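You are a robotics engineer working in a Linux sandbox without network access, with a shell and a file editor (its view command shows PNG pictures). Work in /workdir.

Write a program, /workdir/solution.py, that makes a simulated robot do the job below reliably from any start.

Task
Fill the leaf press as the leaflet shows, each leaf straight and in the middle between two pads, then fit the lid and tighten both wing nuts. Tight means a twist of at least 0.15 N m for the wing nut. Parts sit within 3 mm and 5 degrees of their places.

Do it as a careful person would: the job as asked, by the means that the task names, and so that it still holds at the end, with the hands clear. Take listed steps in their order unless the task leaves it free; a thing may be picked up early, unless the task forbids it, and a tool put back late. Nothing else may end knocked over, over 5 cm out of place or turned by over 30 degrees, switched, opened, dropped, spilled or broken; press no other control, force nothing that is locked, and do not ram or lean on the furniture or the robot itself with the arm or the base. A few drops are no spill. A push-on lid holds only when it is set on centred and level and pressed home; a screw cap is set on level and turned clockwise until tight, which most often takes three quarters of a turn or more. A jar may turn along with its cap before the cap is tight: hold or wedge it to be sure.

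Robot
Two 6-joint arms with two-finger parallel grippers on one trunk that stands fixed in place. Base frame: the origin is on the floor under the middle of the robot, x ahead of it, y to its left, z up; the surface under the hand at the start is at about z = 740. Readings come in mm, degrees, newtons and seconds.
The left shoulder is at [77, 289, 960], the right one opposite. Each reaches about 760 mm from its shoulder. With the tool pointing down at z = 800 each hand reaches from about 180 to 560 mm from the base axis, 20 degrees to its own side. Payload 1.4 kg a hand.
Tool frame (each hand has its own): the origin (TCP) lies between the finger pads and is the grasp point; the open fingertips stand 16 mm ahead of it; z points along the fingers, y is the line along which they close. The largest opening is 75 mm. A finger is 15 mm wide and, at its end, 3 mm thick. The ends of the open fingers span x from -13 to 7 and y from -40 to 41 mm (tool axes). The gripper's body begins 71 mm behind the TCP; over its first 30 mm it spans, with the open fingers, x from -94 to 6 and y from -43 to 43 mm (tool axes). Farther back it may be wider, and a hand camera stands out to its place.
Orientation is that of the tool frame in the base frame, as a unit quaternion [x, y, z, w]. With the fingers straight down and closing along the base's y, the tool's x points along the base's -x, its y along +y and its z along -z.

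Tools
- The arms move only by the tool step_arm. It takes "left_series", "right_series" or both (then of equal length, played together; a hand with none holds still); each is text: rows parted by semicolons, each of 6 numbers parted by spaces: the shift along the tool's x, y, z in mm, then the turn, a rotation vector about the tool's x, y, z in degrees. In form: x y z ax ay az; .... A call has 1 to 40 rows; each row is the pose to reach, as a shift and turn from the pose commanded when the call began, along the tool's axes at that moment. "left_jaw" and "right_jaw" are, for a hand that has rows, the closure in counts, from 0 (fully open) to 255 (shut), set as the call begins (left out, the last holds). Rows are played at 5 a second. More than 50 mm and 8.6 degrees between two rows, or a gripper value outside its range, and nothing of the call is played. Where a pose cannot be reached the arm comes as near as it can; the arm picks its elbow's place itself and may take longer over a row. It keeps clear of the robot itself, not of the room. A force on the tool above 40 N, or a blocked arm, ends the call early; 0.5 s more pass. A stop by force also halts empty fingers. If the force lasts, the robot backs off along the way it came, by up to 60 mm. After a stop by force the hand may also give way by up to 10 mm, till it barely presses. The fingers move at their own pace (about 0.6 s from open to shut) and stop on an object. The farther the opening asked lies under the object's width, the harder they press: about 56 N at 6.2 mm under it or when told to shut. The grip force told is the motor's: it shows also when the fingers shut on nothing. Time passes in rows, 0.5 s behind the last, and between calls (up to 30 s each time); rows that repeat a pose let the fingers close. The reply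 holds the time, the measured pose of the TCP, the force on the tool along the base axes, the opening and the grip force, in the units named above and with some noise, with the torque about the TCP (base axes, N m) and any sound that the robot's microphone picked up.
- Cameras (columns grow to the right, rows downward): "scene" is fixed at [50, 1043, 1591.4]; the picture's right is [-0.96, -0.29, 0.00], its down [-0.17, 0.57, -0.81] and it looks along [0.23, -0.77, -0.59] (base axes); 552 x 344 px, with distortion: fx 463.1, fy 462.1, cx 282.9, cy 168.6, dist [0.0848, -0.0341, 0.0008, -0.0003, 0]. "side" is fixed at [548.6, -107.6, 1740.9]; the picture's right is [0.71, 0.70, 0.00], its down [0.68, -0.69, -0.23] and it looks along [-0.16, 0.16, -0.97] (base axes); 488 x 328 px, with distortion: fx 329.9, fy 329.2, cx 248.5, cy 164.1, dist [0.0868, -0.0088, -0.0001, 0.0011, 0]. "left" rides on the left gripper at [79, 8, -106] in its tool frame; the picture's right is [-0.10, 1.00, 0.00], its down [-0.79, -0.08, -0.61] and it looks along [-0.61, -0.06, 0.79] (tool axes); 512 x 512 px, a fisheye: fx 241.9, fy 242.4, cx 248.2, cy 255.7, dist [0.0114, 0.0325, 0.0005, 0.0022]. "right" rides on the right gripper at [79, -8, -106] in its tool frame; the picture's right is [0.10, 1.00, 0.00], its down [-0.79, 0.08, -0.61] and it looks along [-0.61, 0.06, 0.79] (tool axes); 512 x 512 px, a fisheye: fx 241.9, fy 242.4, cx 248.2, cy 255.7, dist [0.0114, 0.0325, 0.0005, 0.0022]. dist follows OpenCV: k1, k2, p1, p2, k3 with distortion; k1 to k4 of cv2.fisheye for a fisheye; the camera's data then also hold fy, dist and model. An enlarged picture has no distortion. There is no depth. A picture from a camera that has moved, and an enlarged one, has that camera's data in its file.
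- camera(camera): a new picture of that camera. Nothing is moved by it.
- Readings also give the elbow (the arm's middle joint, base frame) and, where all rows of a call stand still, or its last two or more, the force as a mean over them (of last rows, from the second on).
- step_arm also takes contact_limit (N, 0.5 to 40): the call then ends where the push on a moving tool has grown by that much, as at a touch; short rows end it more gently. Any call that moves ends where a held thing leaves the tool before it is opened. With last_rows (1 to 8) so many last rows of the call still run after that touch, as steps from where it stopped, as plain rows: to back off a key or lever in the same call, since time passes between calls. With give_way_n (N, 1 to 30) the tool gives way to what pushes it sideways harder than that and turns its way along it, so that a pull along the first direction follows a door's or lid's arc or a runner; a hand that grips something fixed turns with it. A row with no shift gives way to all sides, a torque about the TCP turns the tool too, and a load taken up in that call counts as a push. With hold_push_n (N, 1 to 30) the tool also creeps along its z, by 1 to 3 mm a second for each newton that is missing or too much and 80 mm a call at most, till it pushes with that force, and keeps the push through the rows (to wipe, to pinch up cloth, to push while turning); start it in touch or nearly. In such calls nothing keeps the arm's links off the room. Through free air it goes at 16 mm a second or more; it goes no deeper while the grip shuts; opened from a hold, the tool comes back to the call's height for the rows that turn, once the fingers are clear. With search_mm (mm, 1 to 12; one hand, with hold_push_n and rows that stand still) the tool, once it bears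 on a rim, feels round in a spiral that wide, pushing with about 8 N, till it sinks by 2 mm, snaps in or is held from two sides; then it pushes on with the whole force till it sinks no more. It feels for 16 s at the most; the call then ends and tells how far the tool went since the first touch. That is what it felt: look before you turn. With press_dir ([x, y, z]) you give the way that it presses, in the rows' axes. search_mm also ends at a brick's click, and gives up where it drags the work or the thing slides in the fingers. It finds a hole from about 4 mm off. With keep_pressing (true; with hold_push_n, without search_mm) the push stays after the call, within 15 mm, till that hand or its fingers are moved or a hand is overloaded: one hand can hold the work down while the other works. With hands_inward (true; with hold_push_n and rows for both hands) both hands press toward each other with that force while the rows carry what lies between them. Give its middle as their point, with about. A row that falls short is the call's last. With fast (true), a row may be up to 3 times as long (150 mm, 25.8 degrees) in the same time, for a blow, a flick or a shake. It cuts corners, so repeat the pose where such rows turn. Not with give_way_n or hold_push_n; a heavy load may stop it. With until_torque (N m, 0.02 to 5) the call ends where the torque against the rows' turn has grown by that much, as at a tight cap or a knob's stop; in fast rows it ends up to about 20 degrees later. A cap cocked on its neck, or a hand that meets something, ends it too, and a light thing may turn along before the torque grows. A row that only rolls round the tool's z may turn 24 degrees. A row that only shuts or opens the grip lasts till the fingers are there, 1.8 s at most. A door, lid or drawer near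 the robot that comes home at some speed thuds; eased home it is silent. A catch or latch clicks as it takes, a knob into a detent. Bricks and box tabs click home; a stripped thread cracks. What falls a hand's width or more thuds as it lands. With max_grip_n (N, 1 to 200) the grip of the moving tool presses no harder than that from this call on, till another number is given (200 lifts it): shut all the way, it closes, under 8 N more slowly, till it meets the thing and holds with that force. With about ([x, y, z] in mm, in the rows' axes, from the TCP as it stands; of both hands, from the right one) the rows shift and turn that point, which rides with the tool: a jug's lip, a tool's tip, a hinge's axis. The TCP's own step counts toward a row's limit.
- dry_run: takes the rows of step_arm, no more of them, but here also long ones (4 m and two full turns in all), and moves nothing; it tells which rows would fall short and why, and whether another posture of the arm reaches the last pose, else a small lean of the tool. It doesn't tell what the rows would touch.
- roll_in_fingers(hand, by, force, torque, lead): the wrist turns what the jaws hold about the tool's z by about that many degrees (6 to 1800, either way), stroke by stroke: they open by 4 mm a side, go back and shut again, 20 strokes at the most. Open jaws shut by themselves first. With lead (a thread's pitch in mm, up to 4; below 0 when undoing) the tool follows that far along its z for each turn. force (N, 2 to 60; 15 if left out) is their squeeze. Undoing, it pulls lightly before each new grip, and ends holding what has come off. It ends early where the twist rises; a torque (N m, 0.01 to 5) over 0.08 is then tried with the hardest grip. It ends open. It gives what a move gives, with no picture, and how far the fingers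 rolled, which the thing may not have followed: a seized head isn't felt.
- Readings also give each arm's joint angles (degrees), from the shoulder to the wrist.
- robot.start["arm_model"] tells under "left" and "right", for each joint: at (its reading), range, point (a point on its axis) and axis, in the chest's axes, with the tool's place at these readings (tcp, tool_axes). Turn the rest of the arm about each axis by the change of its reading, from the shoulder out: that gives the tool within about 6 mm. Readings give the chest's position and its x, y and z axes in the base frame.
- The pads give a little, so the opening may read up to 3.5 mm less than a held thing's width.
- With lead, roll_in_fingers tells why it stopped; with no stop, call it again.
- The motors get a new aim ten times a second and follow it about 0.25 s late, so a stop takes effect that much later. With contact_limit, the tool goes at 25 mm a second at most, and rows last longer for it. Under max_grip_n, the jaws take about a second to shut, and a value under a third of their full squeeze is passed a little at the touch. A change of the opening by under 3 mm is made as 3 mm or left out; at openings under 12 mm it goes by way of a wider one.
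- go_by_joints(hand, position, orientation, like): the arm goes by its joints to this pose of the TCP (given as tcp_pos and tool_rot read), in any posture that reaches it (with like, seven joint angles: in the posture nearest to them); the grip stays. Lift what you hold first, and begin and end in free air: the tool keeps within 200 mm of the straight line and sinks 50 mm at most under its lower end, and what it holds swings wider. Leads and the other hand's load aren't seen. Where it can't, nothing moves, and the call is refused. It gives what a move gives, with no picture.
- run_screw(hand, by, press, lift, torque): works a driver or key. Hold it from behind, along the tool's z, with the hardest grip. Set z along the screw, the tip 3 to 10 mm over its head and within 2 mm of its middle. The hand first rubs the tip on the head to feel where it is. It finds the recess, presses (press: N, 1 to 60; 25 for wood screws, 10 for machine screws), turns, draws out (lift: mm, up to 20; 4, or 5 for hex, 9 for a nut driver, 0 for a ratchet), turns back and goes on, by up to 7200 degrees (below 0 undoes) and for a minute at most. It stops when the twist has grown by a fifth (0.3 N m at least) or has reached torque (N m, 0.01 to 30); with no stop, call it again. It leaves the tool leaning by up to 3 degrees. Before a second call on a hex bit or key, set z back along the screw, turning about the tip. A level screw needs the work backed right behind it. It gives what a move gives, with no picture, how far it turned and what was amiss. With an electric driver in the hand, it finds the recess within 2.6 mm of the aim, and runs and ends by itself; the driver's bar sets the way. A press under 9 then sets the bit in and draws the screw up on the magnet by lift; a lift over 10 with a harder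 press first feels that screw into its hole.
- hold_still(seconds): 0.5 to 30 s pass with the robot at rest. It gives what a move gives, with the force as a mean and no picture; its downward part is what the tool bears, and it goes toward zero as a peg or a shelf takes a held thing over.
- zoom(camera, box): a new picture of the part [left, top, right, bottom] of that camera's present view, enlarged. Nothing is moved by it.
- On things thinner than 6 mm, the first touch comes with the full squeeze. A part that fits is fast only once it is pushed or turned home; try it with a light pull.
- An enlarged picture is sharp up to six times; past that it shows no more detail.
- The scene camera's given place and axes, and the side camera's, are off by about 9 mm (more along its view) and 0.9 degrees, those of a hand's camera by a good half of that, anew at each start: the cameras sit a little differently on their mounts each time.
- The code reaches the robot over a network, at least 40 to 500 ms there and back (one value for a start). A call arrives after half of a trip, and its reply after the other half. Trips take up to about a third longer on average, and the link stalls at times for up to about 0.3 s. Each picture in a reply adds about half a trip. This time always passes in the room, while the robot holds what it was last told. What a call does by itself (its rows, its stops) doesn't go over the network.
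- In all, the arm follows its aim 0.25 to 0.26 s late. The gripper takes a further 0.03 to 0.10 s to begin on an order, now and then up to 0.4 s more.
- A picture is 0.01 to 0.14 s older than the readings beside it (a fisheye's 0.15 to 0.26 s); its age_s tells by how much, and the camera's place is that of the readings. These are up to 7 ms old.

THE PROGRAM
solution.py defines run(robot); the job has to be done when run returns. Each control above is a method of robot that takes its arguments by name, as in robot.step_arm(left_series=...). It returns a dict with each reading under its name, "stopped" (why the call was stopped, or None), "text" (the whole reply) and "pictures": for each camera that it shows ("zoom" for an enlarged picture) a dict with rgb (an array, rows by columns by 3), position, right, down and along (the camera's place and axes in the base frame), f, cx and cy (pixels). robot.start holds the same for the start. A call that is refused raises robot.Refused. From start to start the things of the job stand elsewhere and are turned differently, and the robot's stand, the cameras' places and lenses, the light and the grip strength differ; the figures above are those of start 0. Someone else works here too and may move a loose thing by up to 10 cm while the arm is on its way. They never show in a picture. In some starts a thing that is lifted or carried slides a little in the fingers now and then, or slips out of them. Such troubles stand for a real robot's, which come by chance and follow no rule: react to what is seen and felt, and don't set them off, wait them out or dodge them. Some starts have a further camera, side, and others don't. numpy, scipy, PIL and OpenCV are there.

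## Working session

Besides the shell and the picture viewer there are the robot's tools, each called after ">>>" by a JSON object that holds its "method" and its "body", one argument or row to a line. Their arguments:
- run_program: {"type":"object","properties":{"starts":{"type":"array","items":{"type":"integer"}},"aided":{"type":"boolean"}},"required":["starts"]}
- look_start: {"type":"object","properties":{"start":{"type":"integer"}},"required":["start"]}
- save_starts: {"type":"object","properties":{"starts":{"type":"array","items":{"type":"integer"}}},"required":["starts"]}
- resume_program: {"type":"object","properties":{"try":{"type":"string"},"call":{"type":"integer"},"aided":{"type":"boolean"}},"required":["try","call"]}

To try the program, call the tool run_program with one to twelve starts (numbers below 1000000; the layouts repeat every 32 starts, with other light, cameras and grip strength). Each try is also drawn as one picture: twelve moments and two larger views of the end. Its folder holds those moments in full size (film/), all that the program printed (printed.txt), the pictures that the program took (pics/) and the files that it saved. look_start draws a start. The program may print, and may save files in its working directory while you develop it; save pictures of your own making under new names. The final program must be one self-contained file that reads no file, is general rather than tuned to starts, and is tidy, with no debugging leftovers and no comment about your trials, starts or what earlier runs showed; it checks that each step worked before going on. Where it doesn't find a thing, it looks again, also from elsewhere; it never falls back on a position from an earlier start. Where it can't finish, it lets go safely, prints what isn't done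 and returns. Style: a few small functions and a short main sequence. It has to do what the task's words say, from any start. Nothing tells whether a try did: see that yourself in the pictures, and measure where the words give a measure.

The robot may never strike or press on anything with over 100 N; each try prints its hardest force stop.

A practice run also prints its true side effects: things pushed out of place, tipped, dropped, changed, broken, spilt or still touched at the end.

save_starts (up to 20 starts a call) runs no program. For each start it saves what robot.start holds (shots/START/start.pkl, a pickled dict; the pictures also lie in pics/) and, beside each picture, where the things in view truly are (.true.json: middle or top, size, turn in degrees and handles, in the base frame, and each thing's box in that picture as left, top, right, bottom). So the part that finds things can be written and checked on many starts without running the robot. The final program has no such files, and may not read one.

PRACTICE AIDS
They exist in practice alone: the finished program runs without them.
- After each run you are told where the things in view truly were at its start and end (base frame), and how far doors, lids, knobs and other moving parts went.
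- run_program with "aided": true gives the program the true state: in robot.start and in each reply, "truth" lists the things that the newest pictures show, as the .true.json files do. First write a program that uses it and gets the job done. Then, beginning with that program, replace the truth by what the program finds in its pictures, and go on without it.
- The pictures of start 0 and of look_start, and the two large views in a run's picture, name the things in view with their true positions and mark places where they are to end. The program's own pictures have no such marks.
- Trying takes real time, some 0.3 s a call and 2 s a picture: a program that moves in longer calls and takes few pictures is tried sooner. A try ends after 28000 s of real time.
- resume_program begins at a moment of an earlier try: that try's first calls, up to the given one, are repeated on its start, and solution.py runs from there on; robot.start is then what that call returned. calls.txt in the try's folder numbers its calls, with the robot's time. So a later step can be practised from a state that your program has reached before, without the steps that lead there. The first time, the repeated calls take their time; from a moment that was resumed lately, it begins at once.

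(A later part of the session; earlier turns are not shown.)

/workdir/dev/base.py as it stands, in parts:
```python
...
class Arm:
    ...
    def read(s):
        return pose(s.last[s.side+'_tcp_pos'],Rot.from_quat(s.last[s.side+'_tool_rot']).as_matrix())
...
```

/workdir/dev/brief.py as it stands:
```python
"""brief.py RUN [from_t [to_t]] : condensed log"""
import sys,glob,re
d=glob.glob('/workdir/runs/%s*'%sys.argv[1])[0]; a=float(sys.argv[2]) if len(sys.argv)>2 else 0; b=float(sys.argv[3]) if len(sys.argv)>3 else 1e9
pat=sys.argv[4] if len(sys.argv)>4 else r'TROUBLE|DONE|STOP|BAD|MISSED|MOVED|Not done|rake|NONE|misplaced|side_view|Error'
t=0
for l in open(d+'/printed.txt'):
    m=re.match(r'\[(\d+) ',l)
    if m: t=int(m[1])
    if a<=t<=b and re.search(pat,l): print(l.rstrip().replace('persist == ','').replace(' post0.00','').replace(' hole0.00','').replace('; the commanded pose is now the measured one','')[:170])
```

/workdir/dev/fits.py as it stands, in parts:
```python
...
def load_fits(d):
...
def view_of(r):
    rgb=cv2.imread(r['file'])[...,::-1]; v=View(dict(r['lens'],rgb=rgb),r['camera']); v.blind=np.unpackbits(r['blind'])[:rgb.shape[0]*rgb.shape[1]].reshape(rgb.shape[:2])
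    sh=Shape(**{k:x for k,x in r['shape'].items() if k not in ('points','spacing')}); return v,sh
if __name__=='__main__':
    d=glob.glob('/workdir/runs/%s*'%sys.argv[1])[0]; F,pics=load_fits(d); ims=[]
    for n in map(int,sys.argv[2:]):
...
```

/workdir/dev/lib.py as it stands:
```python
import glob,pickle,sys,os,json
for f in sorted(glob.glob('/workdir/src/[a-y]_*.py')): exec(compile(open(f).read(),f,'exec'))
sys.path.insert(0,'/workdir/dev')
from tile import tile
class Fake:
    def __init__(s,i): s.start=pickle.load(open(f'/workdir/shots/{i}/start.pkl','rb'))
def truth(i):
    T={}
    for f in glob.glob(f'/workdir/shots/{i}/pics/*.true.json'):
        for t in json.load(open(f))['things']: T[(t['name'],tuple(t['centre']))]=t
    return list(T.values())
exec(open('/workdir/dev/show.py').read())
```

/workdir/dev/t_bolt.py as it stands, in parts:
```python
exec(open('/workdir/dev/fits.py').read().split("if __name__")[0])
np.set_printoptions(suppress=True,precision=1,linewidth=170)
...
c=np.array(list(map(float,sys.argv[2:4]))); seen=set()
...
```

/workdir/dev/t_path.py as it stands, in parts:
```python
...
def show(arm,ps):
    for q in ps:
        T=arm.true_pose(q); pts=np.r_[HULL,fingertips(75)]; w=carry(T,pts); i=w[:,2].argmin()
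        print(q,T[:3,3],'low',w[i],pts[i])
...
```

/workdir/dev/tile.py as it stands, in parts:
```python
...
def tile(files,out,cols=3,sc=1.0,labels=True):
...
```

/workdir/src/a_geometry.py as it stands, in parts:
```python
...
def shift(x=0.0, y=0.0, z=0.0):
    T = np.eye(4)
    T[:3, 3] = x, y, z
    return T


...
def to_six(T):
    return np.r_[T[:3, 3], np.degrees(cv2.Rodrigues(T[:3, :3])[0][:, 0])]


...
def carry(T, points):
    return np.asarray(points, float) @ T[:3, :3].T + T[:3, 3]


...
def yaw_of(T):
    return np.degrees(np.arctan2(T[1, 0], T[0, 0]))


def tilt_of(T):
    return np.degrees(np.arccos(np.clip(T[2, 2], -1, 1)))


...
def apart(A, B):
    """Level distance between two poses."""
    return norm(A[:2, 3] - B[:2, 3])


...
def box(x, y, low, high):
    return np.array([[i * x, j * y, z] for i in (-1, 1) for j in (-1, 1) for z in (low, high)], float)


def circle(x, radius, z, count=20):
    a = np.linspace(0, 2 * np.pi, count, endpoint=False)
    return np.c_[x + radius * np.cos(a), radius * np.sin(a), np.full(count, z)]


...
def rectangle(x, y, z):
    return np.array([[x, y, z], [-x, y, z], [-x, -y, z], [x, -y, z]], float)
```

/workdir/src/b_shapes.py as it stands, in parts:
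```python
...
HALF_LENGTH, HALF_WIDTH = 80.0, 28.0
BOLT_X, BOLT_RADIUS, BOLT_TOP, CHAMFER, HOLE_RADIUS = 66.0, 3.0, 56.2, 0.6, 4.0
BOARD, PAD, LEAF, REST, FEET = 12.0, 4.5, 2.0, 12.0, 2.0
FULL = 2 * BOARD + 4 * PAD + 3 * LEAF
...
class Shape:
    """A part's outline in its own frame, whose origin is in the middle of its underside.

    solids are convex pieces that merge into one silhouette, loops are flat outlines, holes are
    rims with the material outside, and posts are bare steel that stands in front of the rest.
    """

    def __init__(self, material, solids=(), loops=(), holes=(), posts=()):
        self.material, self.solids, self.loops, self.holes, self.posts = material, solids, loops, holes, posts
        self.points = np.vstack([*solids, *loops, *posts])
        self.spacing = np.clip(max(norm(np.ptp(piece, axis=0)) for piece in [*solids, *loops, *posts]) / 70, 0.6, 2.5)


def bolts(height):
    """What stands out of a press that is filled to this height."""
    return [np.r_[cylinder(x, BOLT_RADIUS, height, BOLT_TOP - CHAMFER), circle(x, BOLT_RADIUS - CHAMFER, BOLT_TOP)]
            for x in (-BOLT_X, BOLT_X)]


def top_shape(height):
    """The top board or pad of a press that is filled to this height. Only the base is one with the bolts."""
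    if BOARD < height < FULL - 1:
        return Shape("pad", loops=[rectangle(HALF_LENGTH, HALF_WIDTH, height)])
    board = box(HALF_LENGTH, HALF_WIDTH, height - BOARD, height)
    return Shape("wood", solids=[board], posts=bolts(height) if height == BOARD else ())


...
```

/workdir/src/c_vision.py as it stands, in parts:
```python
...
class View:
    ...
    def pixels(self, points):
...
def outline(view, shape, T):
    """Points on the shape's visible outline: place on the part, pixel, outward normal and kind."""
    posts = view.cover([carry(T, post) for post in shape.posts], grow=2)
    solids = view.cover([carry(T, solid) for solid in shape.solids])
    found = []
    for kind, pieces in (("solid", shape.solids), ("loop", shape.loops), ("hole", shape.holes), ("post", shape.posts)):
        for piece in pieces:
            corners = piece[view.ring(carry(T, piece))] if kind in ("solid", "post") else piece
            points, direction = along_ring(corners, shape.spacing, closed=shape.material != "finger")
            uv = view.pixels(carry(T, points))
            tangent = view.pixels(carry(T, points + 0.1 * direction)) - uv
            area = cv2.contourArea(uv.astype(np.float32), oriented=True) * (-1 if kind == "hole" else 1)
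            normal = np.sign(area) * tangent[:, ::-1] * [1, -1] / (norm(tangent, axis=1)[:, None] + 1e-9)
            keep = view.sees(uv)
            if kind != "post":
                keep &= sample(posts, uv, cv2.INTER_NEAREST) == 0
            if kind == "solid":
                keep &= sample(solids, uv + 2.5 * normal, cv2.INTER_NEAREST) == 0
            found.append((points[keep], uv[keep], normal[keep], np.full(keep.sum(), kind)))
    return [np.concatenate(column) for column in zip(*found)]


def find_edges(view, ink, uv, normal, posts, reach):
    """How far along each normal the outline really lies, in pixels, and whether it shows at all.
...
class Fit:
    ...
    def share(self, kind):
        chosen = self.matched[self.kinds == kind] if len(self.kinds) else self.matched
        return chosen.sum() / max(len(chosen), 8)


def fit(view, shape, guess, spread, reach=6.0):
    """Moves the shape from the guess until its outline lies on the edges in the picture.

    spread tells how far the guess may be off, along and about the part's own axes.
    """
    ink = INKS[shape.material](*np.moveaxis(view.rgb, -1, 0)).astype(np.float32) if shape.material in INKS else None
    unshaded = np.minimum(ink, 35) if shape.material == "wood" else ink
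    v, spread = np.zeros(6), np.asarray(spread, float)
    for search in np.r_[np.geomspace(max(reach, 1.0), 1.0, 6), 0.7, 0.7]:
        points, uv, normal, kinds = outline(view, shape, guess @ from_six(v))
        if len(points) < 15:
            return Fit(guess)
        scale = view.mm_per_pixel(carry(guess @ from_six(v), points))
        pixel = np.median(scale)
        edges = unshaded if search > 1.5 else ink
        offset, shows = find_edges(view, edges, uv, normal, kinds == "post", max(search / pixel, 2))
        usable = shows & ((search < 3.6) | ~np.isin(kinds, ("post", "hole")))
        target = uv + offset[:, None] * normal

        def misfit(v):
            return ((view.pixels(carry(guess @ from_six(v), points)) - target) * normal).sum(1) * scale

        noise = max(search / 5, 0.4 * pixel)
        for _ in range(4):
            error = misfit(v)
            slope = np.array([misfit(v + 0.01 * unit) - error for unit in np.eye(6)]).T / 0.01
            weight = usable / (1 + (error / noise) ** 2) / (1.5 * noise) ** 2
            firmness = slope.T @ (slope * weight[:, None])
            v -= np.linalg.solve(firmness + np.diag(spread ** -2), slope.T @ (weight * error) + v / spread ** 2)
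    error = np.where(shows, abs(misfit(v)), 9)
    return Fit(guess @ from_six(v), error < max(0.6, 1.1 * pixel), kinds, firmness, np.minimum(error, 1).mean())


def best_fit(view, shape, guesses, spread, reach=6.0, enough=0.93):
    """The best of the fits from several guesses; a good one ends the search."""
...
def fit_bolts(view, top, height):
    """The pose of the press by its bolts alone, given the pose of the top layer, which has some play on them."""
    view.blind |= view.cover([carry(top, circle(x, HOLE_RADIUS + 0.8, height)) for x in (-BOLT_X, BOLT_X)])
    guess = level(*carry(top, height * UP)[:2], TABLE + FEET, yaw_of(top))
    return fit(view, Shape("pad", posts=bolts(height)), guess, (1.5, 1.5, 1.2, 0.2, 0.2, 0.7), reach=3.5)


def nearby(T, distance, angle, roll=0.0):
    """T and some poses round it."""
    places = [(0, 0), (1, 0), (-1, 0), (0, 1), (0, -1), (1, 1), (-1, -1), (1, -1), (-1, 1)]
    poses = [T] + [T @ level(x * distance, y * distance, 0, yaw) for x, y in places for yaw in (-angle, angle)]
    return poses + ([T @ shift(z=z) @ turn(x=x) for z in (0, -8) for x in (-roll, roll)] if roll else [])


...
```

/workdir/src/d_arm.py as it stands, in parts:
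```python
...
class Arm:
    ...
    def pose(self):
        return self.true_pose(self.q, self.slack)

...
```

View /workdir/view/t.png

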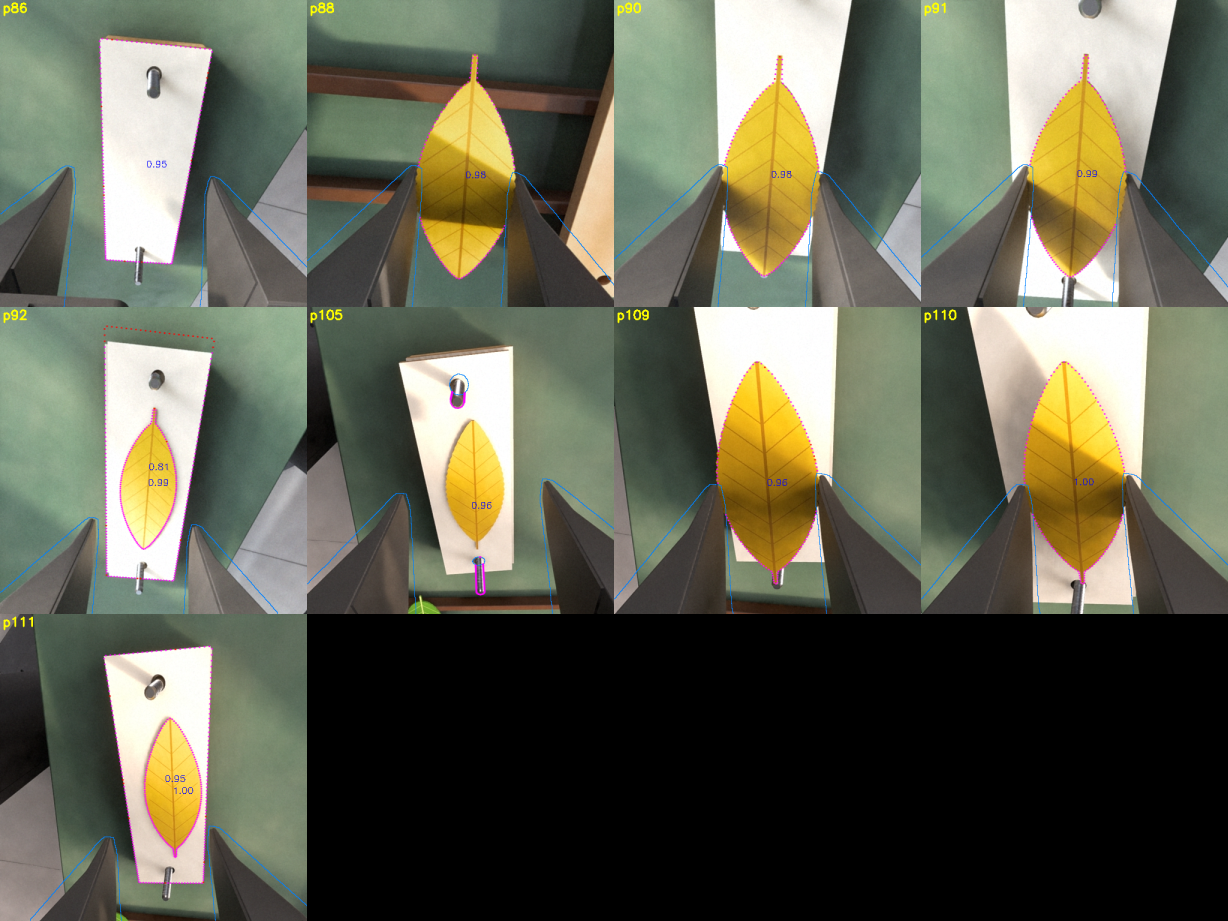

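```bash
cd /workdir && cat dev/show.py dev/t_bolt.py | head -60; cat > dev/crop_bolts.py <<'E'
exec(open('/workdir/dev/fits.py').read().split("if __name__")[0])
d=glob.glob('/workdir/runs/%s*'%sys.argv[1])[0]; F,pics=load_fits(d); ims=[]
for n in map(int,sys.argv[2:]):
    r=[r for r in F if r['n']==n and r['spread'] is None][0]; v,sh=view_of(r)
    for post in sh.posts:
        uv=v.pixels(carry(r['pose'],post)); c=(uv.min(0)+uv.max(0))/2; h=max(np.ptp(uv,axis=0).max()/2+14,30); s=300/(2*h)
        M=np.array([[s,0,150-s*c[0]],[0,s,150-s*c[1]]]); im=cv2.warpAffine(cv2.imread(r['file']),M,(300,300),flags=cv2.INTER_CUBIC)
        pts,u,nn,k=outline(v,sh,r['pose'])
        for p in u@M[:,:2].T+M[:,2]: cv2.circle(im,(int(p[0]),int(p[1])),1,(255,0,255),-1)
        cv2.putText(im,'p%d'%n,(4,20),0,.7,(0,0,255),2); ims.append(im)
tile(ims,'/workdir/view/t.png',4)
E
python3 dev/crop_bolts.py 022_start11 92 94 105 111 119 57
```

```text
def show(view,shape,f,im=None,sc=1):
    if im is None:
        im=cv2.resize(np.ascontiguousarray(view.lens['rgb'][:,:,::-1]),None,fx=sc,fy=sc,interpolation=cv2.INTER_CUBIC)
        e=cv2.resize(view.blind,None,fx=sc,fy=sc); im[cv2.morphologyEx(e,cv2.MORPH_GRADIENT,np.ones((2,2)))>0]=(255,128,0)
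    P,uv,n,k=outline(view,shape,f.pose)
    m=f.matched if len(f.matched)==len(uv) else np.ones(len(uv),bool)
    for u,ok in zip(uv,m): cv2.circle(im,tuple(int(x) for x in np.round(((u+.5)*sc-.5)*16)),12,(255,0,255) if ok else (0,0,255),-1,cv2.LINE_AA,4)
    if len(uv): cv2.putText(im,'%.2f'%f.score,tuple(int(x) for x in uv.mean(0)*sc),0,.5,(255,0,0),1)
    return im
exec(open('/workdir/dev/fits.py').read().split("if __name__")[0])
np.set_printoptions(suppress=True,precision=1,linewidth=170)
d=glob.glob('/workdir/runs/%s*'%sys.argv[1])[0]; F,pics=load_fits(d); ims=[]
c=np.array(list(map(float,sys.argv[2:4]))); seen=set()
CH=float(os.environ.get('CH',.7))
for r in F:
    if r['shape']['material']=='pad' and len(r['shape']['posts']) and norm(r['pose'][:2,3]-c)<15 and r['score']>.6 and r['n'] not in seen:
        seen.add(r['n']); v,sh=view_of(r); h=sh.loops[0][0,2]
        pad=Shape('pad',loops=[rectangle(80,28,h)]); f=fit(v,pad,r['pose'],(5,5,5,3,3,3),3)
        g0=fit(v,pad,level(*f.pose[:2,3],742,yaw_of(f.pose)),(5,5,.5,.2,.2,3),3)
        v.blind|=v.cover([carry(f.pose,circle(x,4.8,h)) for x in (-66,66)])
        posts=Shape('pad',posts=[np.r_[cylinder(x,3,h,56-CH),circle(x,3-CH,56)] for x in (-66,66)])
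        g=fit(v,posts,level(*f.pose[:2,3],742,yaw_of(f.pose)),(2,2,.7,.2,.2,1),3.5)
        print(r['n'],'cam',carry(inv(f.pose),r['camera'][:3,3]).round(0),'pad',f.pose[:3,3],'%.1f t%.1f s%.2f'%(yaw_of(f.pose),tilt_of(f.pose),f.score),'flat',g0.pose[:3,3],'%.1f s%.2f'%(yaw_of(g0.pose),g0.score),'bolts',g.pose[:3,3],'%.1f s%.2f'%(yaw_of(g.pose),g.score),'off',to_six(inv(g.pose)@f.pose)[[0,1,5]])
        if len(ims)<12 and r['n']>=int(os.environ.get('N',0)):
            im=show(v,posts,g,sc=3)
            for x in (-66,66):
                u=v.pixels(carry(g.pose,[x,0,42]))*3; ims.append(cv2.getRectSubPix(im,(240,240),tuple(map(float,u))))
tile(ims,'/workdir/view/t.png',6)
```

View /workdir/view/t.png

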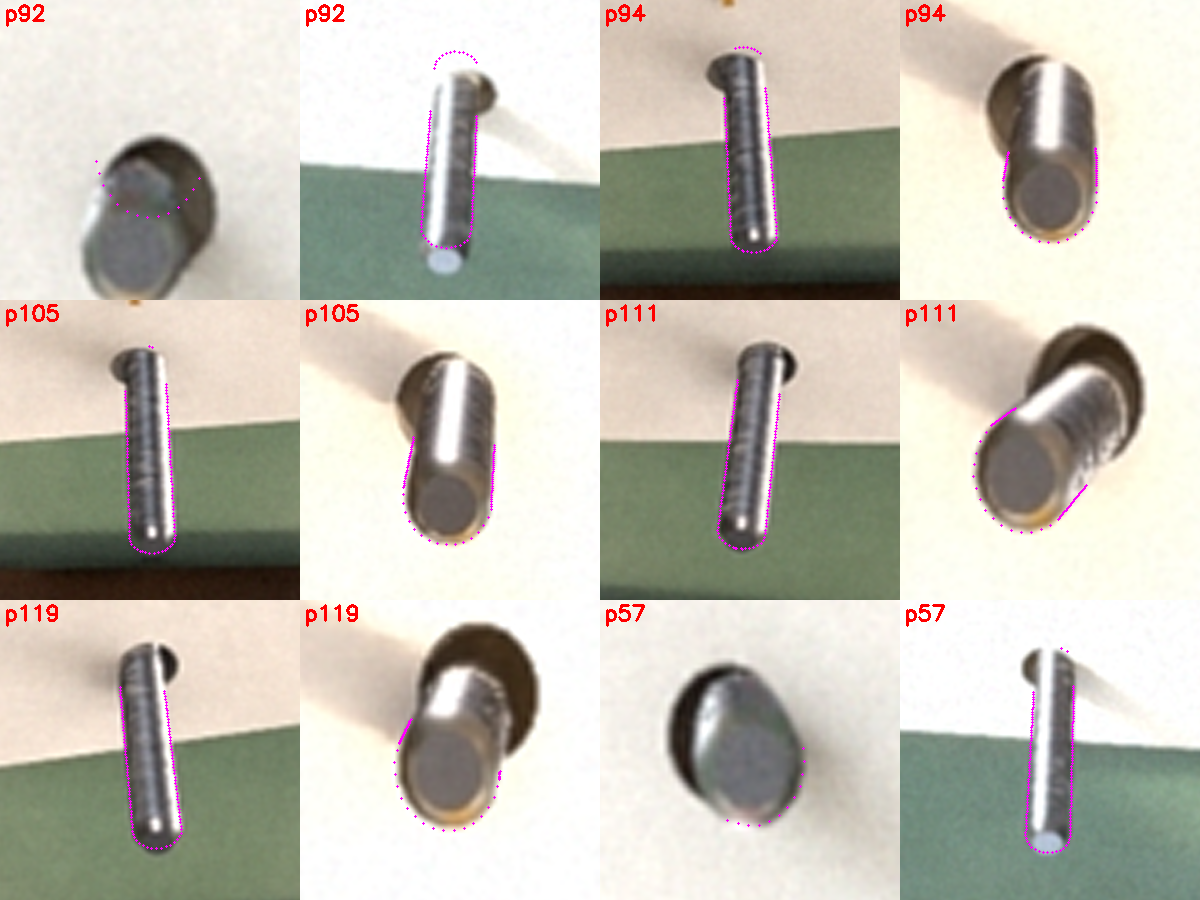

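```bash
cd /workdir && cp -r src dev/src_022 && python3 - <<'E'
import re
def sub(f,a,b,n=1):
    s=open(f).read(); assert s.count(a)>=1,(f,a); open(f,'w').write(s.replace(a,b) if n==0 else s.replace(a,b,n))
B='src/b_shapes.py'; C='src/c_vision.py'
sub(B,'''    rims with the material outside, and posts are bare steel that stands in front of the rest.
    """

    def __init__(self, material, solids=(), loops=(), holes=(), posts=()):
        self.material, self.solids, self.loops, self.holes, self.posts = material, solids, loops, holes, posts
''','''    rims with the material outside, and posts are bare steel that stands in front of the rest.
    slop is how far the real outline may stray from this one.
    """

    def __init__(self, material, solids=(), loops=(), holes=(), posts=(), slop=0.0):
        self.material, self.solids, self.loops, self.holes, self.posts = material, solids, loops, holes, posts
        self.slop = slop
''')
sub(B,'''    """The top board or pad of a press that is filled to this height. Only the base is one with the bolts."""
    if BOARD < height < FULL - 1:
        return Shape("pad", loops=[rectangle(HALF_LENGTH, HALF_WIDTH, height)])
    board = box(HALF_LENGTH, HALF_WIDTH, height - BOARD, height)
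    return Shape("wood", solids=[board], posts=bolts(height) if height == BOARD else ())
''','''    """A press that is filled to this height. Its layers have some play on the bolts."""
    if height == BOARD:
        return Shape("wood", solids=[box(HALF_LENGTH, HALF_WIDTH, 0, BOARD)], posts=bolts(BOARD))
    if height < FULL:
        return Shape("pad", loops=[rectangle(HALF_LENGTH, HALF_WIDTH, height)], slop=1.6)
    return Shape("wood", solids=[box(HALF_LENGTH, HALF_WIDTH, 0, FULL)], slop=1.6)
''')
sub(C,'''            found.append((points[keep], uv[keep], normal[keep], np.full(keep.sum(), kind)))
''','''            kinds = np.where((kind == "post") & (points[:, 2] > BOLT_TOP - 1), "tip", kind)
            found.append((points[keep], uv[keep], normal[keep], kinds[keep]))
''')
sub(C,'''    for search in np.r_[np.geomspace(max(reach, 1.0), 1.0, 6), 0.7, 0.7]:
''','''    for search in np.maximum(np.r_[np.geomspace(max(reach, 1.0), 1.0, 6), 0.7, 0.7], 2 * shape.slop):
''')
sub(C,'''        offset, shows = find_edges(view, edges, uv, normal, kinds == "post", max(search / pixel, 2))
        usable = shows & ((search < 3.6) | ~np.isin(kinds, ("post", "hole")))
''','''        offset, shows = find_edges(view, edges, uv, normal, np.isin(kinds, ("post", "tip")), max(search / pixel, 2))
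        usable = shows & ((search < 3.6) | np.isin(kinds, ("solid", "loop")))
''')
sub(C,"noise = max(search / 5, 0.4 * pixel)","noise = max(search / 5, 0.4 * pixel, shape.slop)")
sub(C,"error < max(0.6, 1.1 * pixel), kinds","error < max(0.6, 1.1 * pixel, shape.slop), kinds")
sub(C,'''    return fit(view, Shape("pad", posts=bolts(height)), guess, (1.5, 1.5, 1.2, 0.2, 0.2, 0.7), reach=3.5)
''','''    fits = [fit(view, Shape("pad", posts=bolts(height)), guess @ shift(x, y), (2, 2, 1.2, 0.2, 0.2, 0.7), reach=2.5)
            for x, y in ((0, 0), (-2, 0), (2, 0), (0, -2), (0, 2))]
    return max(fits, key=lambda found: found.share("tip") + found.score - 0.03 * apart(found.pose, guess))
''')
E
cat > dev/t_press.py <<'E'
exec(open('/workdir/dev/fits.py').read().split("if __name__")[0])
np.set_printoptions(suppress=True,precision=1,linewidth=190)
d=glob.glob('/workdir/runs/%s*'%sys.argv[1])[0]; F,pics=load_fits(d); ims=[]; only=set(map(int,sys.argv[2:]))
for r in F:
    s=r['shape']
    if len(s['holes']) or len(s['posts']) or s['material'] not in('pad','wood') or (only and r['n'] not in only): continue
    v,sh=view_of(r); h=round(sh.points[:,2].max(),1); shape=top_shape(h); g=r['guess']
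    f=best_fit(v,shape,nearby(g,9,4),(15,15,8,3,3,8),reach=8,enough=.88)
    im=show(v,shape,f)
    b=fit_bolts(v,f.pose,h)
    old=[x for x in F if x['n']==r['n'] and x['spread'] is None]
    print(r['n'],h,'cam',carry(inv(g),r['camera'][:3,3]).round(0),'top',f.pose[:3,3],'%.1f t%.1f s%.2f'%(yaw_of(f.pose),tilt_of(f.pose),f.score),'| bolts',b.pose[:3,3],'%.1f s%.2f tip%.2f/%d'%(yaw_of(b.pose),b.score,b.share('tip'),(b.kinds=='tip').sum()),'| vs old',to_six(inv(old[0]['pose'])@b.pose)[[0,1,2,5]] if old else '')
    im=show(v,Shape('pad',posts=bolts(h)),b,im); cv2.putText(im,'p%d'%r['n'],(4,20),0,.7,(0,255,255),2); ims.append(im)
if only: tile(ims,'/workdir/view/t.png',4,.6 if len(ims)>6 else .75)
E
python3 dev/t_press.py 022_start11; python3 dev/t_press.py 022_start1 129 137 149 150 157 164 181 182 183 192 193 217 218 235 238 250
```

```text
48 16.5 cam [ 86.  -6. 192.] top [308.5  66.8 745.7] 100.6 t0.3 s0.99 | bolts [307.8  66.6 744.7] 100.5 s0.92 tip0.92/36 | vs old [ 0. -0.  0.  0.]
51 16.5 cam [-96.  -2. 184.] top [308.   67.  744.3] 101.0 t0.4 s0.99 | bolts [307.3  66.6 742.8] 100.9 s0.91 tip0.97/36 | vs old [ 0.  0. -0. -0.]
54 16.5 cam [-43.  75. 192.] top [308.6  68.2 744.7] 101.1 t0.3 s0.99 | bolts [308.   67.7 743.2] 100.8 s0.85 tip1.00/36 | vs old [-0.   0.  -0.1  0. ]
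57 16.5 cam [-75.  -3. 204.] top [308.7  67.  744.7] 100.9 t0.4 s0.99 | bolts [307.7  66.6 742.7] 101.1 s0.95 tip0.97/29 | vs old [ 0.   0.  -0.1 -0. ]
60 16.5 cam [ 97.  -7. 178.] top [308.9  67.3 744.8] 100.5 t0.3 s0.99 | bolts [307.8  67.  744.4] 100.6 s0.93 tip0.76/37 | vs old [ 0. -0.  0. -0.]
63 16.5 cam [ 51. -88. 181.] top [310.1  65.7 743.6] 100.5 t0.6 s0.97 | bolts [309.2  65.  742.6] 100.5 s0.98 tip0.97/29 | vs old [ 0.  0. -0.  0.]
66 23.0 cam [ 83.  -5. 196.] top [308.   65.7 745.9] 100.2 t0.6 s0.99 | bolts [308.   66.2 743.8] 100.4 s1.00 tip1.00/34 | vs old [-0.  0. -0.  0.]
86 23.0 cam [-99.  -3. 184.] top [306.8  65.  743.7] 100.7 t0.4 s0.99 | bolts [306.8  65.6 742.4] 100.8 s0.93 tip0.97/37 | vs old [-0. -0.  0.  0.]
89 23.0 cam [-46.  81. 198.] top [308.7  66.2 744.2] 100.8 t0.5 s0.98 | bolts [308.7  67.1 742.8] 100.7 s0.79 tip0.81/36 | vs old [-0. -0. -0.  0.]
92 23.0 cam [-76.  -0. 213.] top [307.   64.2 747.6] 100.9 t2.7 s0.99 | bolts [307.5  66.  742.3] 100.9 s0.97 tip1.00/28 | vs old [ 4.5 -0.2 -0.8  0.2]
94 23.0 cam [ 95.  -6. 183.] top [307.   66.8 747.7] 100.2 t2.1 s0.98 | bolts [307.8  66.1 742.3] 100.5 s0.82 tip0.87/38 | vs old [-0.2  0.  -0.1  0. ]
105 23.0 cam [ 96.  -6. 184.] top [304.   66.  747.8] 99.9 t2.1 s0.99 | bolts [304.5  65.  743.2] 100.1 s0.98 tip0.89/36 | vs old [-0.2  0.  -0.1  0. ]
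108 23.0 cam [ 49. -99. 192.] top [302.   65.3 743.5] 100.0 t0.5 s0.99 | bolts [303.   64.1 742.3] 99.8 s0.92 tip1.00/37 | vs old [-0.3 -0.8 -0.4 -0.9]
111 23.0 cam [ 81. -22. 205.] top [302.3  67.9 745.6] 100.0 t1.1 s0.99 | bolts [301.8  66.  743.1] 100.0 s0.93 tip1.00/38 | vs old [-0. -0. -0.  0.]
113 23.0 cam [ 96.  -5. 182.] top [302.6  67.7 744.1] 100.5 t0.4 s0.99 | bolts [302.2  66.3 742.8] 100.3 s0.96 tip0.82/38 | vs old [-0.  0. -0.  0.]
116 23.0 cam [ 47. -92. 196.] top [306.7  66.6 743.2] 100.4 t0.6 s0.98 | bolts [305.8  64.9 741.9] 100.2 s0.82 tip1.00/35 | vs old [-0.  0. -0.  0.]
119 23.0 cam [ 80.  -7. 209.] top [305.5  67.7 745.2] 100.3 t0.2 s0.99 | bolts [304.4  65.9 743.2] 100.4 s0.98 tip0.92/36 | vs old [-0. -0.  0.  0.]
122 23.0 cam [ 96.  -7. 177.] top [304.9  68.1 743.9] 100.5 t0.5 s0.99 | bolts [303.9  66.5 742.7] 100.5 s0.96 tip0.79/38 | vs old [-0.2  0.1 -1.8  0. ]
125 23.0 cam [ 51. -88. 182.] top [307.   66.7 742.6] 100.6 t0.5 s0.99 | bolts [306.2  65.1 741.4] 100.4 s0.92 tip0.97/30 | vs old [-0.3 -1.  -0.4 -1. ]
128 29.5 cam [ 82.  -7. 204.] top [304.   66.2 746.2] 100.0 t0.9 s0.98 | bolts [304.1  65.4 743.6] 100.4 s0.97 tip0.92/38 | vs old [-0.6  1.  -0.5  0.8]
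129 48.0 cam [-68. -13. 222.] top [298.4  89.7 744.7] 81.4 t0.9 s1.00 | bolts [299.5  90.6 741.9] 81.0 s0.50 tip1.00/17 | vs old [ 0.2  0.2 -0.2 -0.1]
137 48.0 cam [ 51.  66. 257.] top [300.4  89.9 742.9] 80.6 t1.2 s1.00 | bolts [301.   90.3 741.3] 80.8 s0.47 tip1.00/18 | vs old [ 0.1  0.1  0.1 -0. ]
149 48.0 cam [218.  -4.  90.] top [293.   92.7 736.6] 80.3 t1.1 s0.62 | bolts [293.4  91.  742. ] 80.4 s0.31 tip0.00/34 | vs old [ 1.7 -0.1  0.4 -0. ]
150 48.0 cam [-85. -77. 196.] top [298.9  87.7 743.4] 80.9 t1.1 s1.00 | bolts [298.5  88.8 740.9] 80.9 s0.78 tip0.89/27 | vs old 
157 48.0 cam [-89. -84. 185.] top [299.1  88.2 742.8] 80.8 t1.0 s1.00 | bolts [299.   88.8 742.2] 81.2 s0.81 tip0.72/32 | vs old 
164 48.0 cam [-85. -76. 196.] top [299.6  87.7 743.2] 80.6 t1.1 s0.99 | bolts [299.9  88.5 743.5] 81.2 s0.73 tip0.67/30 | vs old [ 0.2  0.1 -0.2 -0. ]
181 48.0 cam [-203.  -10.   91.] top [297.3  87.9 744.3] 79.7 t3.0 s0.72 | bolts [299.3  85.7 743.5] 79.5 s0.80 tip0.94/17 | vs old [-3.9 -0.3  0.5  0. ]
182 48.0 cam [-203.   -9.   94.] top [299.6  87.7 742.3] 87.9 t1.5 s0.78 | bolts [299.7  87.2 741.8] 87.5 s0.80 tip0.59/17 | vs old [-1.9  0.7  0.3 -0.7]
183 48.0 cam [ -2.  42. 212.] top [298.8  90.4 740.5] 88.9 t1.6 s1.00 | bolts [302.9  91.3 742.2] 89.3 s0.57 tip0.33/12 | vs old [-2.9 -7.4 -0.2  0.2]
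192 48.0 cam [-206.  -12.   94.] top [301.4  88.9 741.8] 89.0 t1.5 s0.78 | bolts [300.9  90.1 741.7] 89.1 s0.72 tip0.65/17 | vs old [-6.3 -0.1 -1.8 -0.1]
193 48.0 cam [ -2.  41. 212.] top [297.9  90.2 740.6] 89.0 t1.4 s0.99 | bolts [298.5  87.4 742.7] 89.7 s0.73 tip0.67/21 | vs old [-0.1 -0.1 -0.1 -0.1]
217 48.0 cam [215.  -7.  90.] top [298.4  93.9 737.2] 87.1 t2.0 s0.79 | bolts [300.1  95.3 741.5] 87.4 s0.25 tip0.30/10 | vs old [ 3.4  0.1 -1.2  0.3]
218 48.0 cam [-89. -64. 203.] top [304.3  88.8 742.2] 85.9 t2.7 s0.99 | bolts [304.5  91.1 742. ] 85.9 s0.00 tip0.00/0 | vs old [ 4.2  6.2  0.7 -0.6]
235 48.0 cam [ 65.  98. 312.] top [412.6  78.6 741.3] 75.9 t2.0 s0.97 | bolts [412.3  78.6 743.1] 76.2 s1.00 tip1.00/31 | vs old [  1.2 -17.2   1.1   0.5]
238 48.0 cam [ 43. 155. 317.] top [473.7  63.8 740.9] 66.6 t2.7 s0.98 | bolts [473.4  64.2 743. ] 67.3 s0.73 tip0.91/34 | vs old [ 14.7 -41.2   1.5   0.6]
250 48.0 cam [-263.   53.  306.] top [536.   26.8 740.5] 56.9 t2.1 s0.86 | bolts [537.4  27.2 742. ] 56.6 s0.75 tip0.92/26 | vs old [25.3 -8.7 -0.3 -0.9]
```

View /workdir/view/t.png

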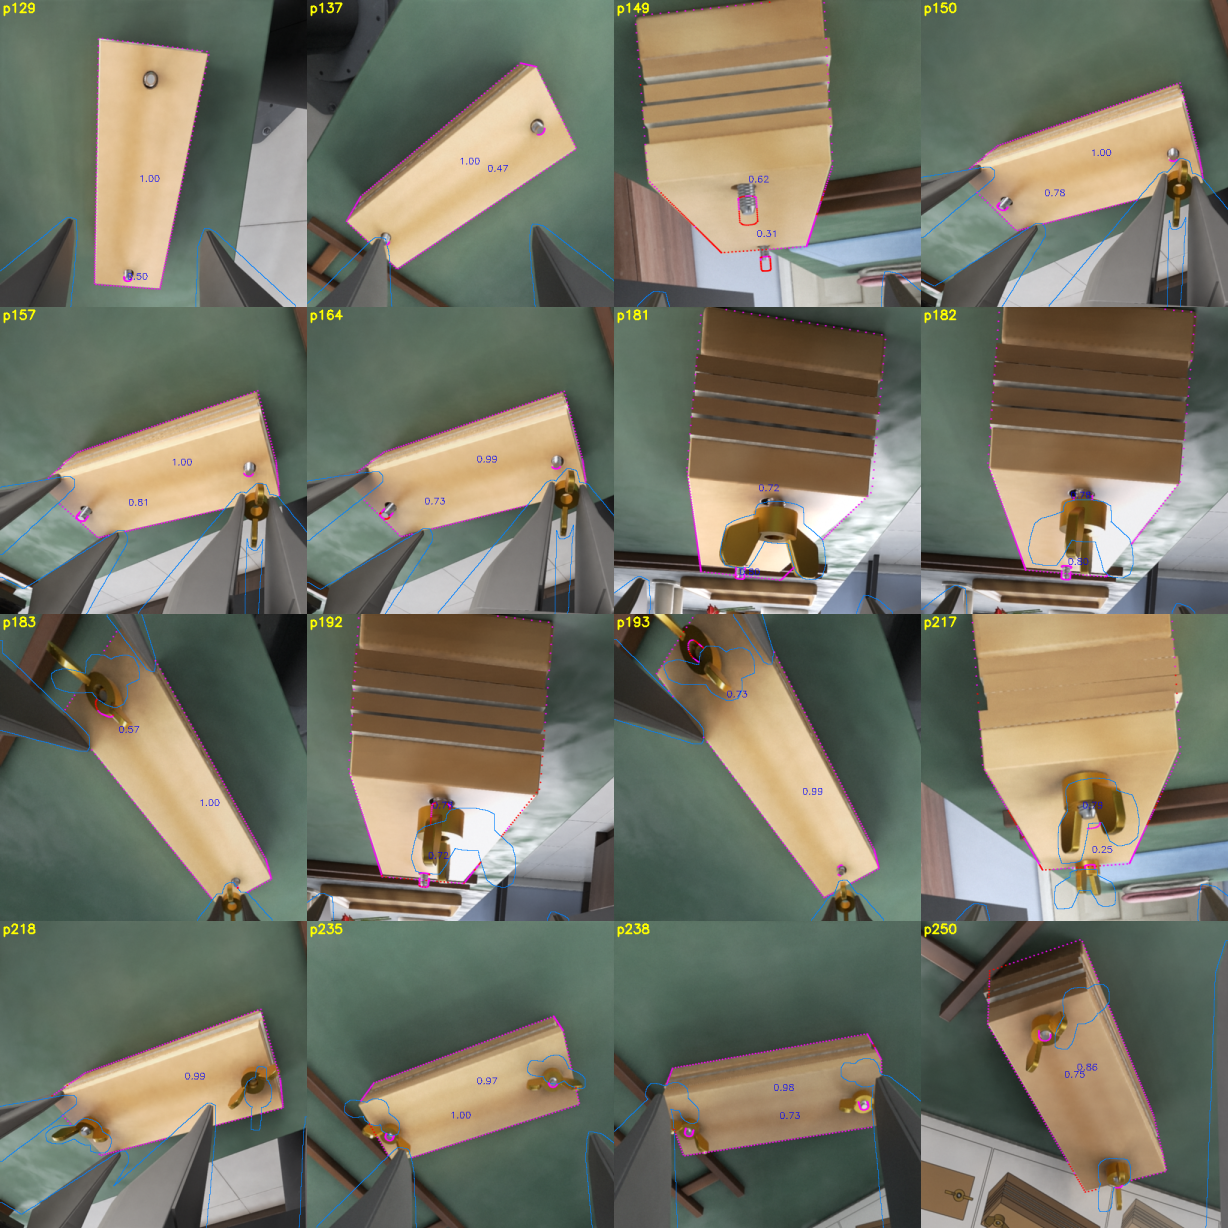

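```bash
cd /workdir && cat > dev/raw.py <<'E'
exec(open('/workdir/dev/fits.py').read().split("if __name__")[0])
d=glob.glob('/workdir/runs/%s*'%sys.argv[1])[0]; F,pics=load_fits(d); ims=[]
for n in map(int,sys.argv[2:]):
    im=cv2.imread(pics[n-1]); cv2.putText(im,'p%d'%n,(4,20),0,.7,(0,255,255),2); ims.append(im)
k=len(ims); tile(ims,'/workdir/view/t.png',min(k,3 if k<7 else 4),1.0 if k<3 else .8 if k<7 else .6)
E
python3 dev/raw.py 022_start1 149 217 233 195 216 232; python3 - <<'E'
import json,glob
for t in json.load(open(glob.glob('/workdir/shots/1/pics/*side.true.json')[0]))['things']:
    if 'nut' in t['name'] or 'pad' in t['name'] or 'leaf' in t['name']: print(t)
E
```

```text
{'name': 'blotting pad', 'centre': [283.0, 421.0, 754.0], 'size': [160.0, 56.0, 5.0], 'yaw': -94.0, 'tilt': 0, 'foot_top_z': [752.0, 757.0], 'box': [120, 135, 168, 166]}
{'name': 'red oak leaf', 'centre': [357.0, -75.0, 753.0], 'size': [100.0, 39.0, 2.0], 'yaw': -91.0, 'tilt': 0, 'foot_top_z': [752.0, 753.0], 'box': [269, 171, 290, 184]}
{'name': 'blotting pad', 'centre': [368.0, 415.0, 754.0], 'size': [160.0, 56.0, 5.0], 'yaw': -94.0, 'tilt': 0, 'foot_top_z': [752.0, 757.0], 'box': [132, 115, 179, 145]}
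{'name': 'yellow beech leaf', 'centre': [442.0, -77.0, 753.0], 'size': [100.0, 40.0, 2.0], 'yaw': -91.0, 'tilt': 0, 'foot_top_z': [752.0, 753.0], 'box': [277, 149, 298, 161]}
{'name': 'blotting pad', 'centre': [453.0, 409.0, 754.0], 'size': [160.0, 56.0, 5.0], 'yaw': -94.0, 'tilt': 0, 'foot_top_z': [752.0, 757.0], 'box': [143, 95, 189, 125]}
{'name': 'green salal leaf', 'centre': [272.0, -73.0, 753.0], 'size': [100.0, 40.0, 2.0], 'yaw': -91.0, 'tilt': 0, 'foot_top_z': [752.0, 753.0], 'box': [261, 192, 288, 205]}
{'name': 'blotting pad', 'centre': [538.0, 403.0, 754.0], 'size': [160.0, 56.0, 5.0], 'yaw': -94.0, 'tilt': 0, 'foot_top_z': [752.0, 757.0], 'box': [153, 75, 199, 105]}
{'name': 'wing nut', 'centre': [452.0, 228.0, 746.0], 'size': [39.0, 15.0, 20.0], 'yaw': 162.0, 'tilt': 116, 'foot_top_z': [735.0, 757.0], 'box': [207, 121, 216, 130]}
{'name': 'wing nut', 'centre': [567.0, 253.0, 750.0], 'size': [39.0, 15.0, 20.0], 'yaw': -86.0, 'tilt': 0, 'foot_top_z': [740.0, 760.0], 'box': [211, 94, 222, 99]}
{'name': 'leaf rest', 'centre': [399.0, -76.0, 746.0], 'size': [62.0, 320.0, 12.0], 'yaw': -91.0, 'tilt': 0, 'foot_top_z': [740.0, 752.0], 'box': [263, 138, 303, 211]}
{'name': 'pad rest', 'centre': [410.0, 412.0, 746.0], 'size': [62.0, 320.0, 12.0], 'yaw': -94.0, 'tilt': 0, 'foot_top_z': [740.0, 752.0], 'box': [133, 80, 188, 163]}
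```

View /workdir/view/t.png

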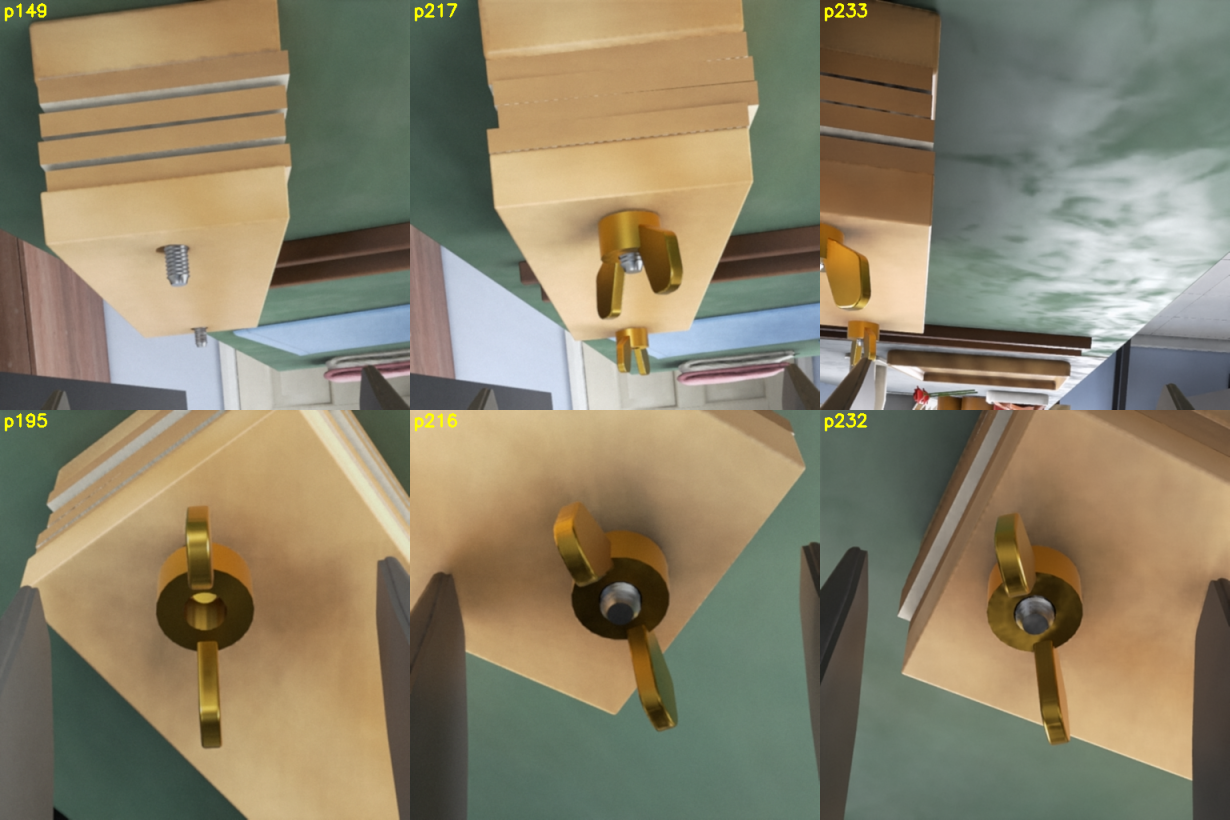

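```bash
cd /workdir
python3 dev/brief.py 022_start11 339 434 '.' | cut -c1-150; python3 dev/raw.py 022_start11 67 68 69 70 71 72 83 84
```

```text
[339 p66] sight_press left (308.1 66.0 743.1 y100.4 t0.0) top(308.0 65.6 745.9 y100.2 t0.9) s0.96 bolts 0.99 n120 off[-0.5  0.1  2.1 -0.2]
[339 p66] misplaced pad OK [-0.57  0.01  2.7   0.52 -0.67 -0.2 ] s0.94 r0.12
[339 p66] DONE add_layer pad call 179 cpu 14
[410 p80] TROUBLE in fetch : no loose yellow leaf is to be seen
Trying again, because no loose yellow leaf is to be seen.
[434 p85] sight left yellow leaf (444.0 -110.0 748.0 y96.0 t0.0) -> (444.0 -101.2 752.9 y-84.9 t0.0) s0.98 r0.14
[434 p85] plan_move yellow leaf (444.0 -101.2 752.9 y-84.9 t0.0) right at2 tilt0 -> (308.1 66.0 766.1 y100.4 t0.0)
```

View /workdir/view/t.png

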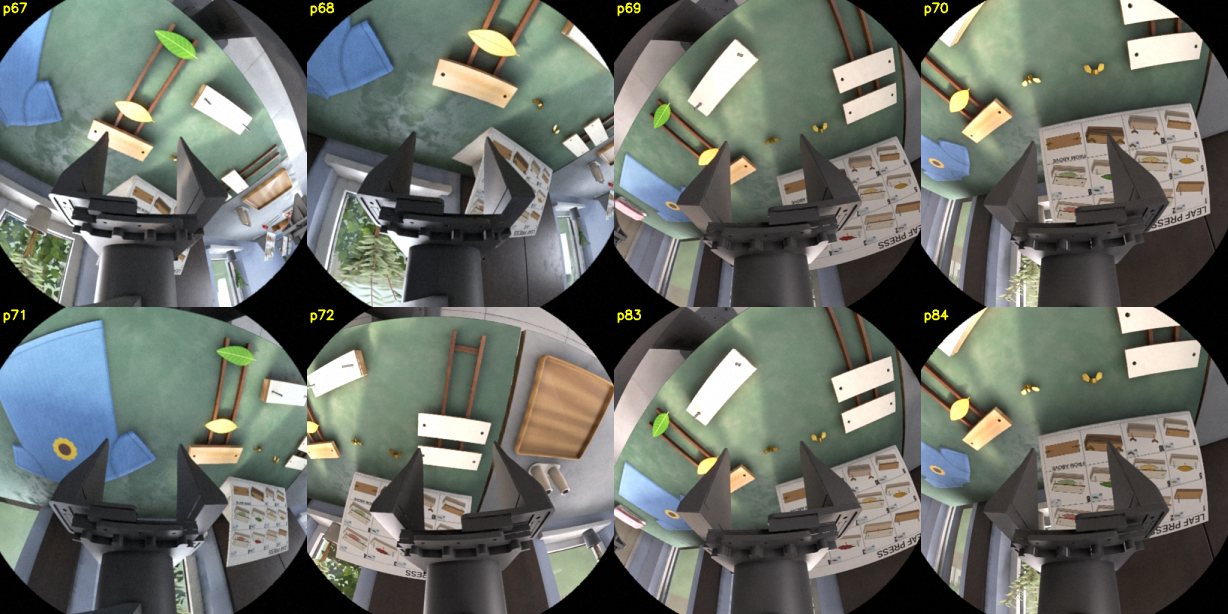

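>>> {"method": "save_starts", "body": {
  "starts": [32,33,34,35,36,37,38,39,40,41,42,43,44,45,46,47,48,49,50,51]
}}

```text
shots/32: start.pkl, pics/000_scene.true.json, pics/000_right.true.json, pics/000_left.true.json, pics/000_side.true.json
shots/33: start.pkl, pics/000_scene.true.json, pics/000_right.true.json, pics/000_left.true.json, pics/000_side.true.json
shots/34: start.pkl, pics/000_scene.true.json, pics/000_right.true.json, pics/000_left.true.json, pics/000_side.true.json
shots/35: start.pkl, pics/000_scene.true.json, pics/000_right.true.json, pics/000_left.true.json, pics/000_side.true.json
shots/36: start.pkl, pics/000_scene.true.json, pics/000_right.true.json, pics/000_left.true.json, pics/000_side.true.json
shots/37: start.pkl, pics/000_scene.true.json, pics/000_right.true.json, pics/000_left.true.json, pics/000_side.true.json
shots/38: start.pkl, pics/000_scene.true.json, pics/000_right.true.json, pics/000_left.true.json, pics/000_side.true.json
shots/39: start.pkl, pics/000_scene.true.json, pics/000_right.true.json, pics/000_left.true.json, pics/000_side.true.json
shots/40: start.pkl, pics/000_scene.true.json, pics/000_right.true.json, pics/000_left.true.json, pics/000_side.true.json
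shots/41: start.pkl, pics/000_scene.true.json, pics/000_right.true.json, pics/000_left.true.json, pics/000_side.true.json
shots/42: start.pkl, pics/000_scene.true.json, pics/000_right.true.json, pics/000_left.true.json, pics/000_side.true.json
shots/43: start.pkl, pics/000_scene.true.json, pics/000_right.true.json, pics/000_left.true.json, pics/000_side.true.json
shots/44: start.pkl, pics/000_scene.true.json, pics/000_right.true.json, pics/000_left.true.json, pics/000_side.true.json
shots/45: start.pkl, pics/000_scene.true.json, pics/000_right.true.json, pics/000_left.true.json, pics/000_side.true.json
shots/46: start.pkl, pics/000_scene.true.json, pics/000_right.true.json, pics/000_left.true.json, pics/000_side.true.json
shots/47: start.pkl, pics/000_scene.true.json, pics/000_right.true.json, pics/000_left.true.json, pics/000_side.true.json
shots/48: start.pkl, pics/000_scene.true.json, pics/000_right.true.json, pics/000_left.true.json, pics/000_side.true.json
shots/49: start.pkl, pics/000_scene.true.json, pics/000_right.true.json, pics/000_left.true.json, pics/000_side.true.json
shots/50: start.pkl, pics/000_scene.true.json, pics/000_right.true.json, pics/000_left.true.json, pics/000_side.true.json
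shots/51: start.pkl, pics/000_scene.true.json, pics/000_right.true.json, pics/000_left.true.json, pics/000_side.true.json
```

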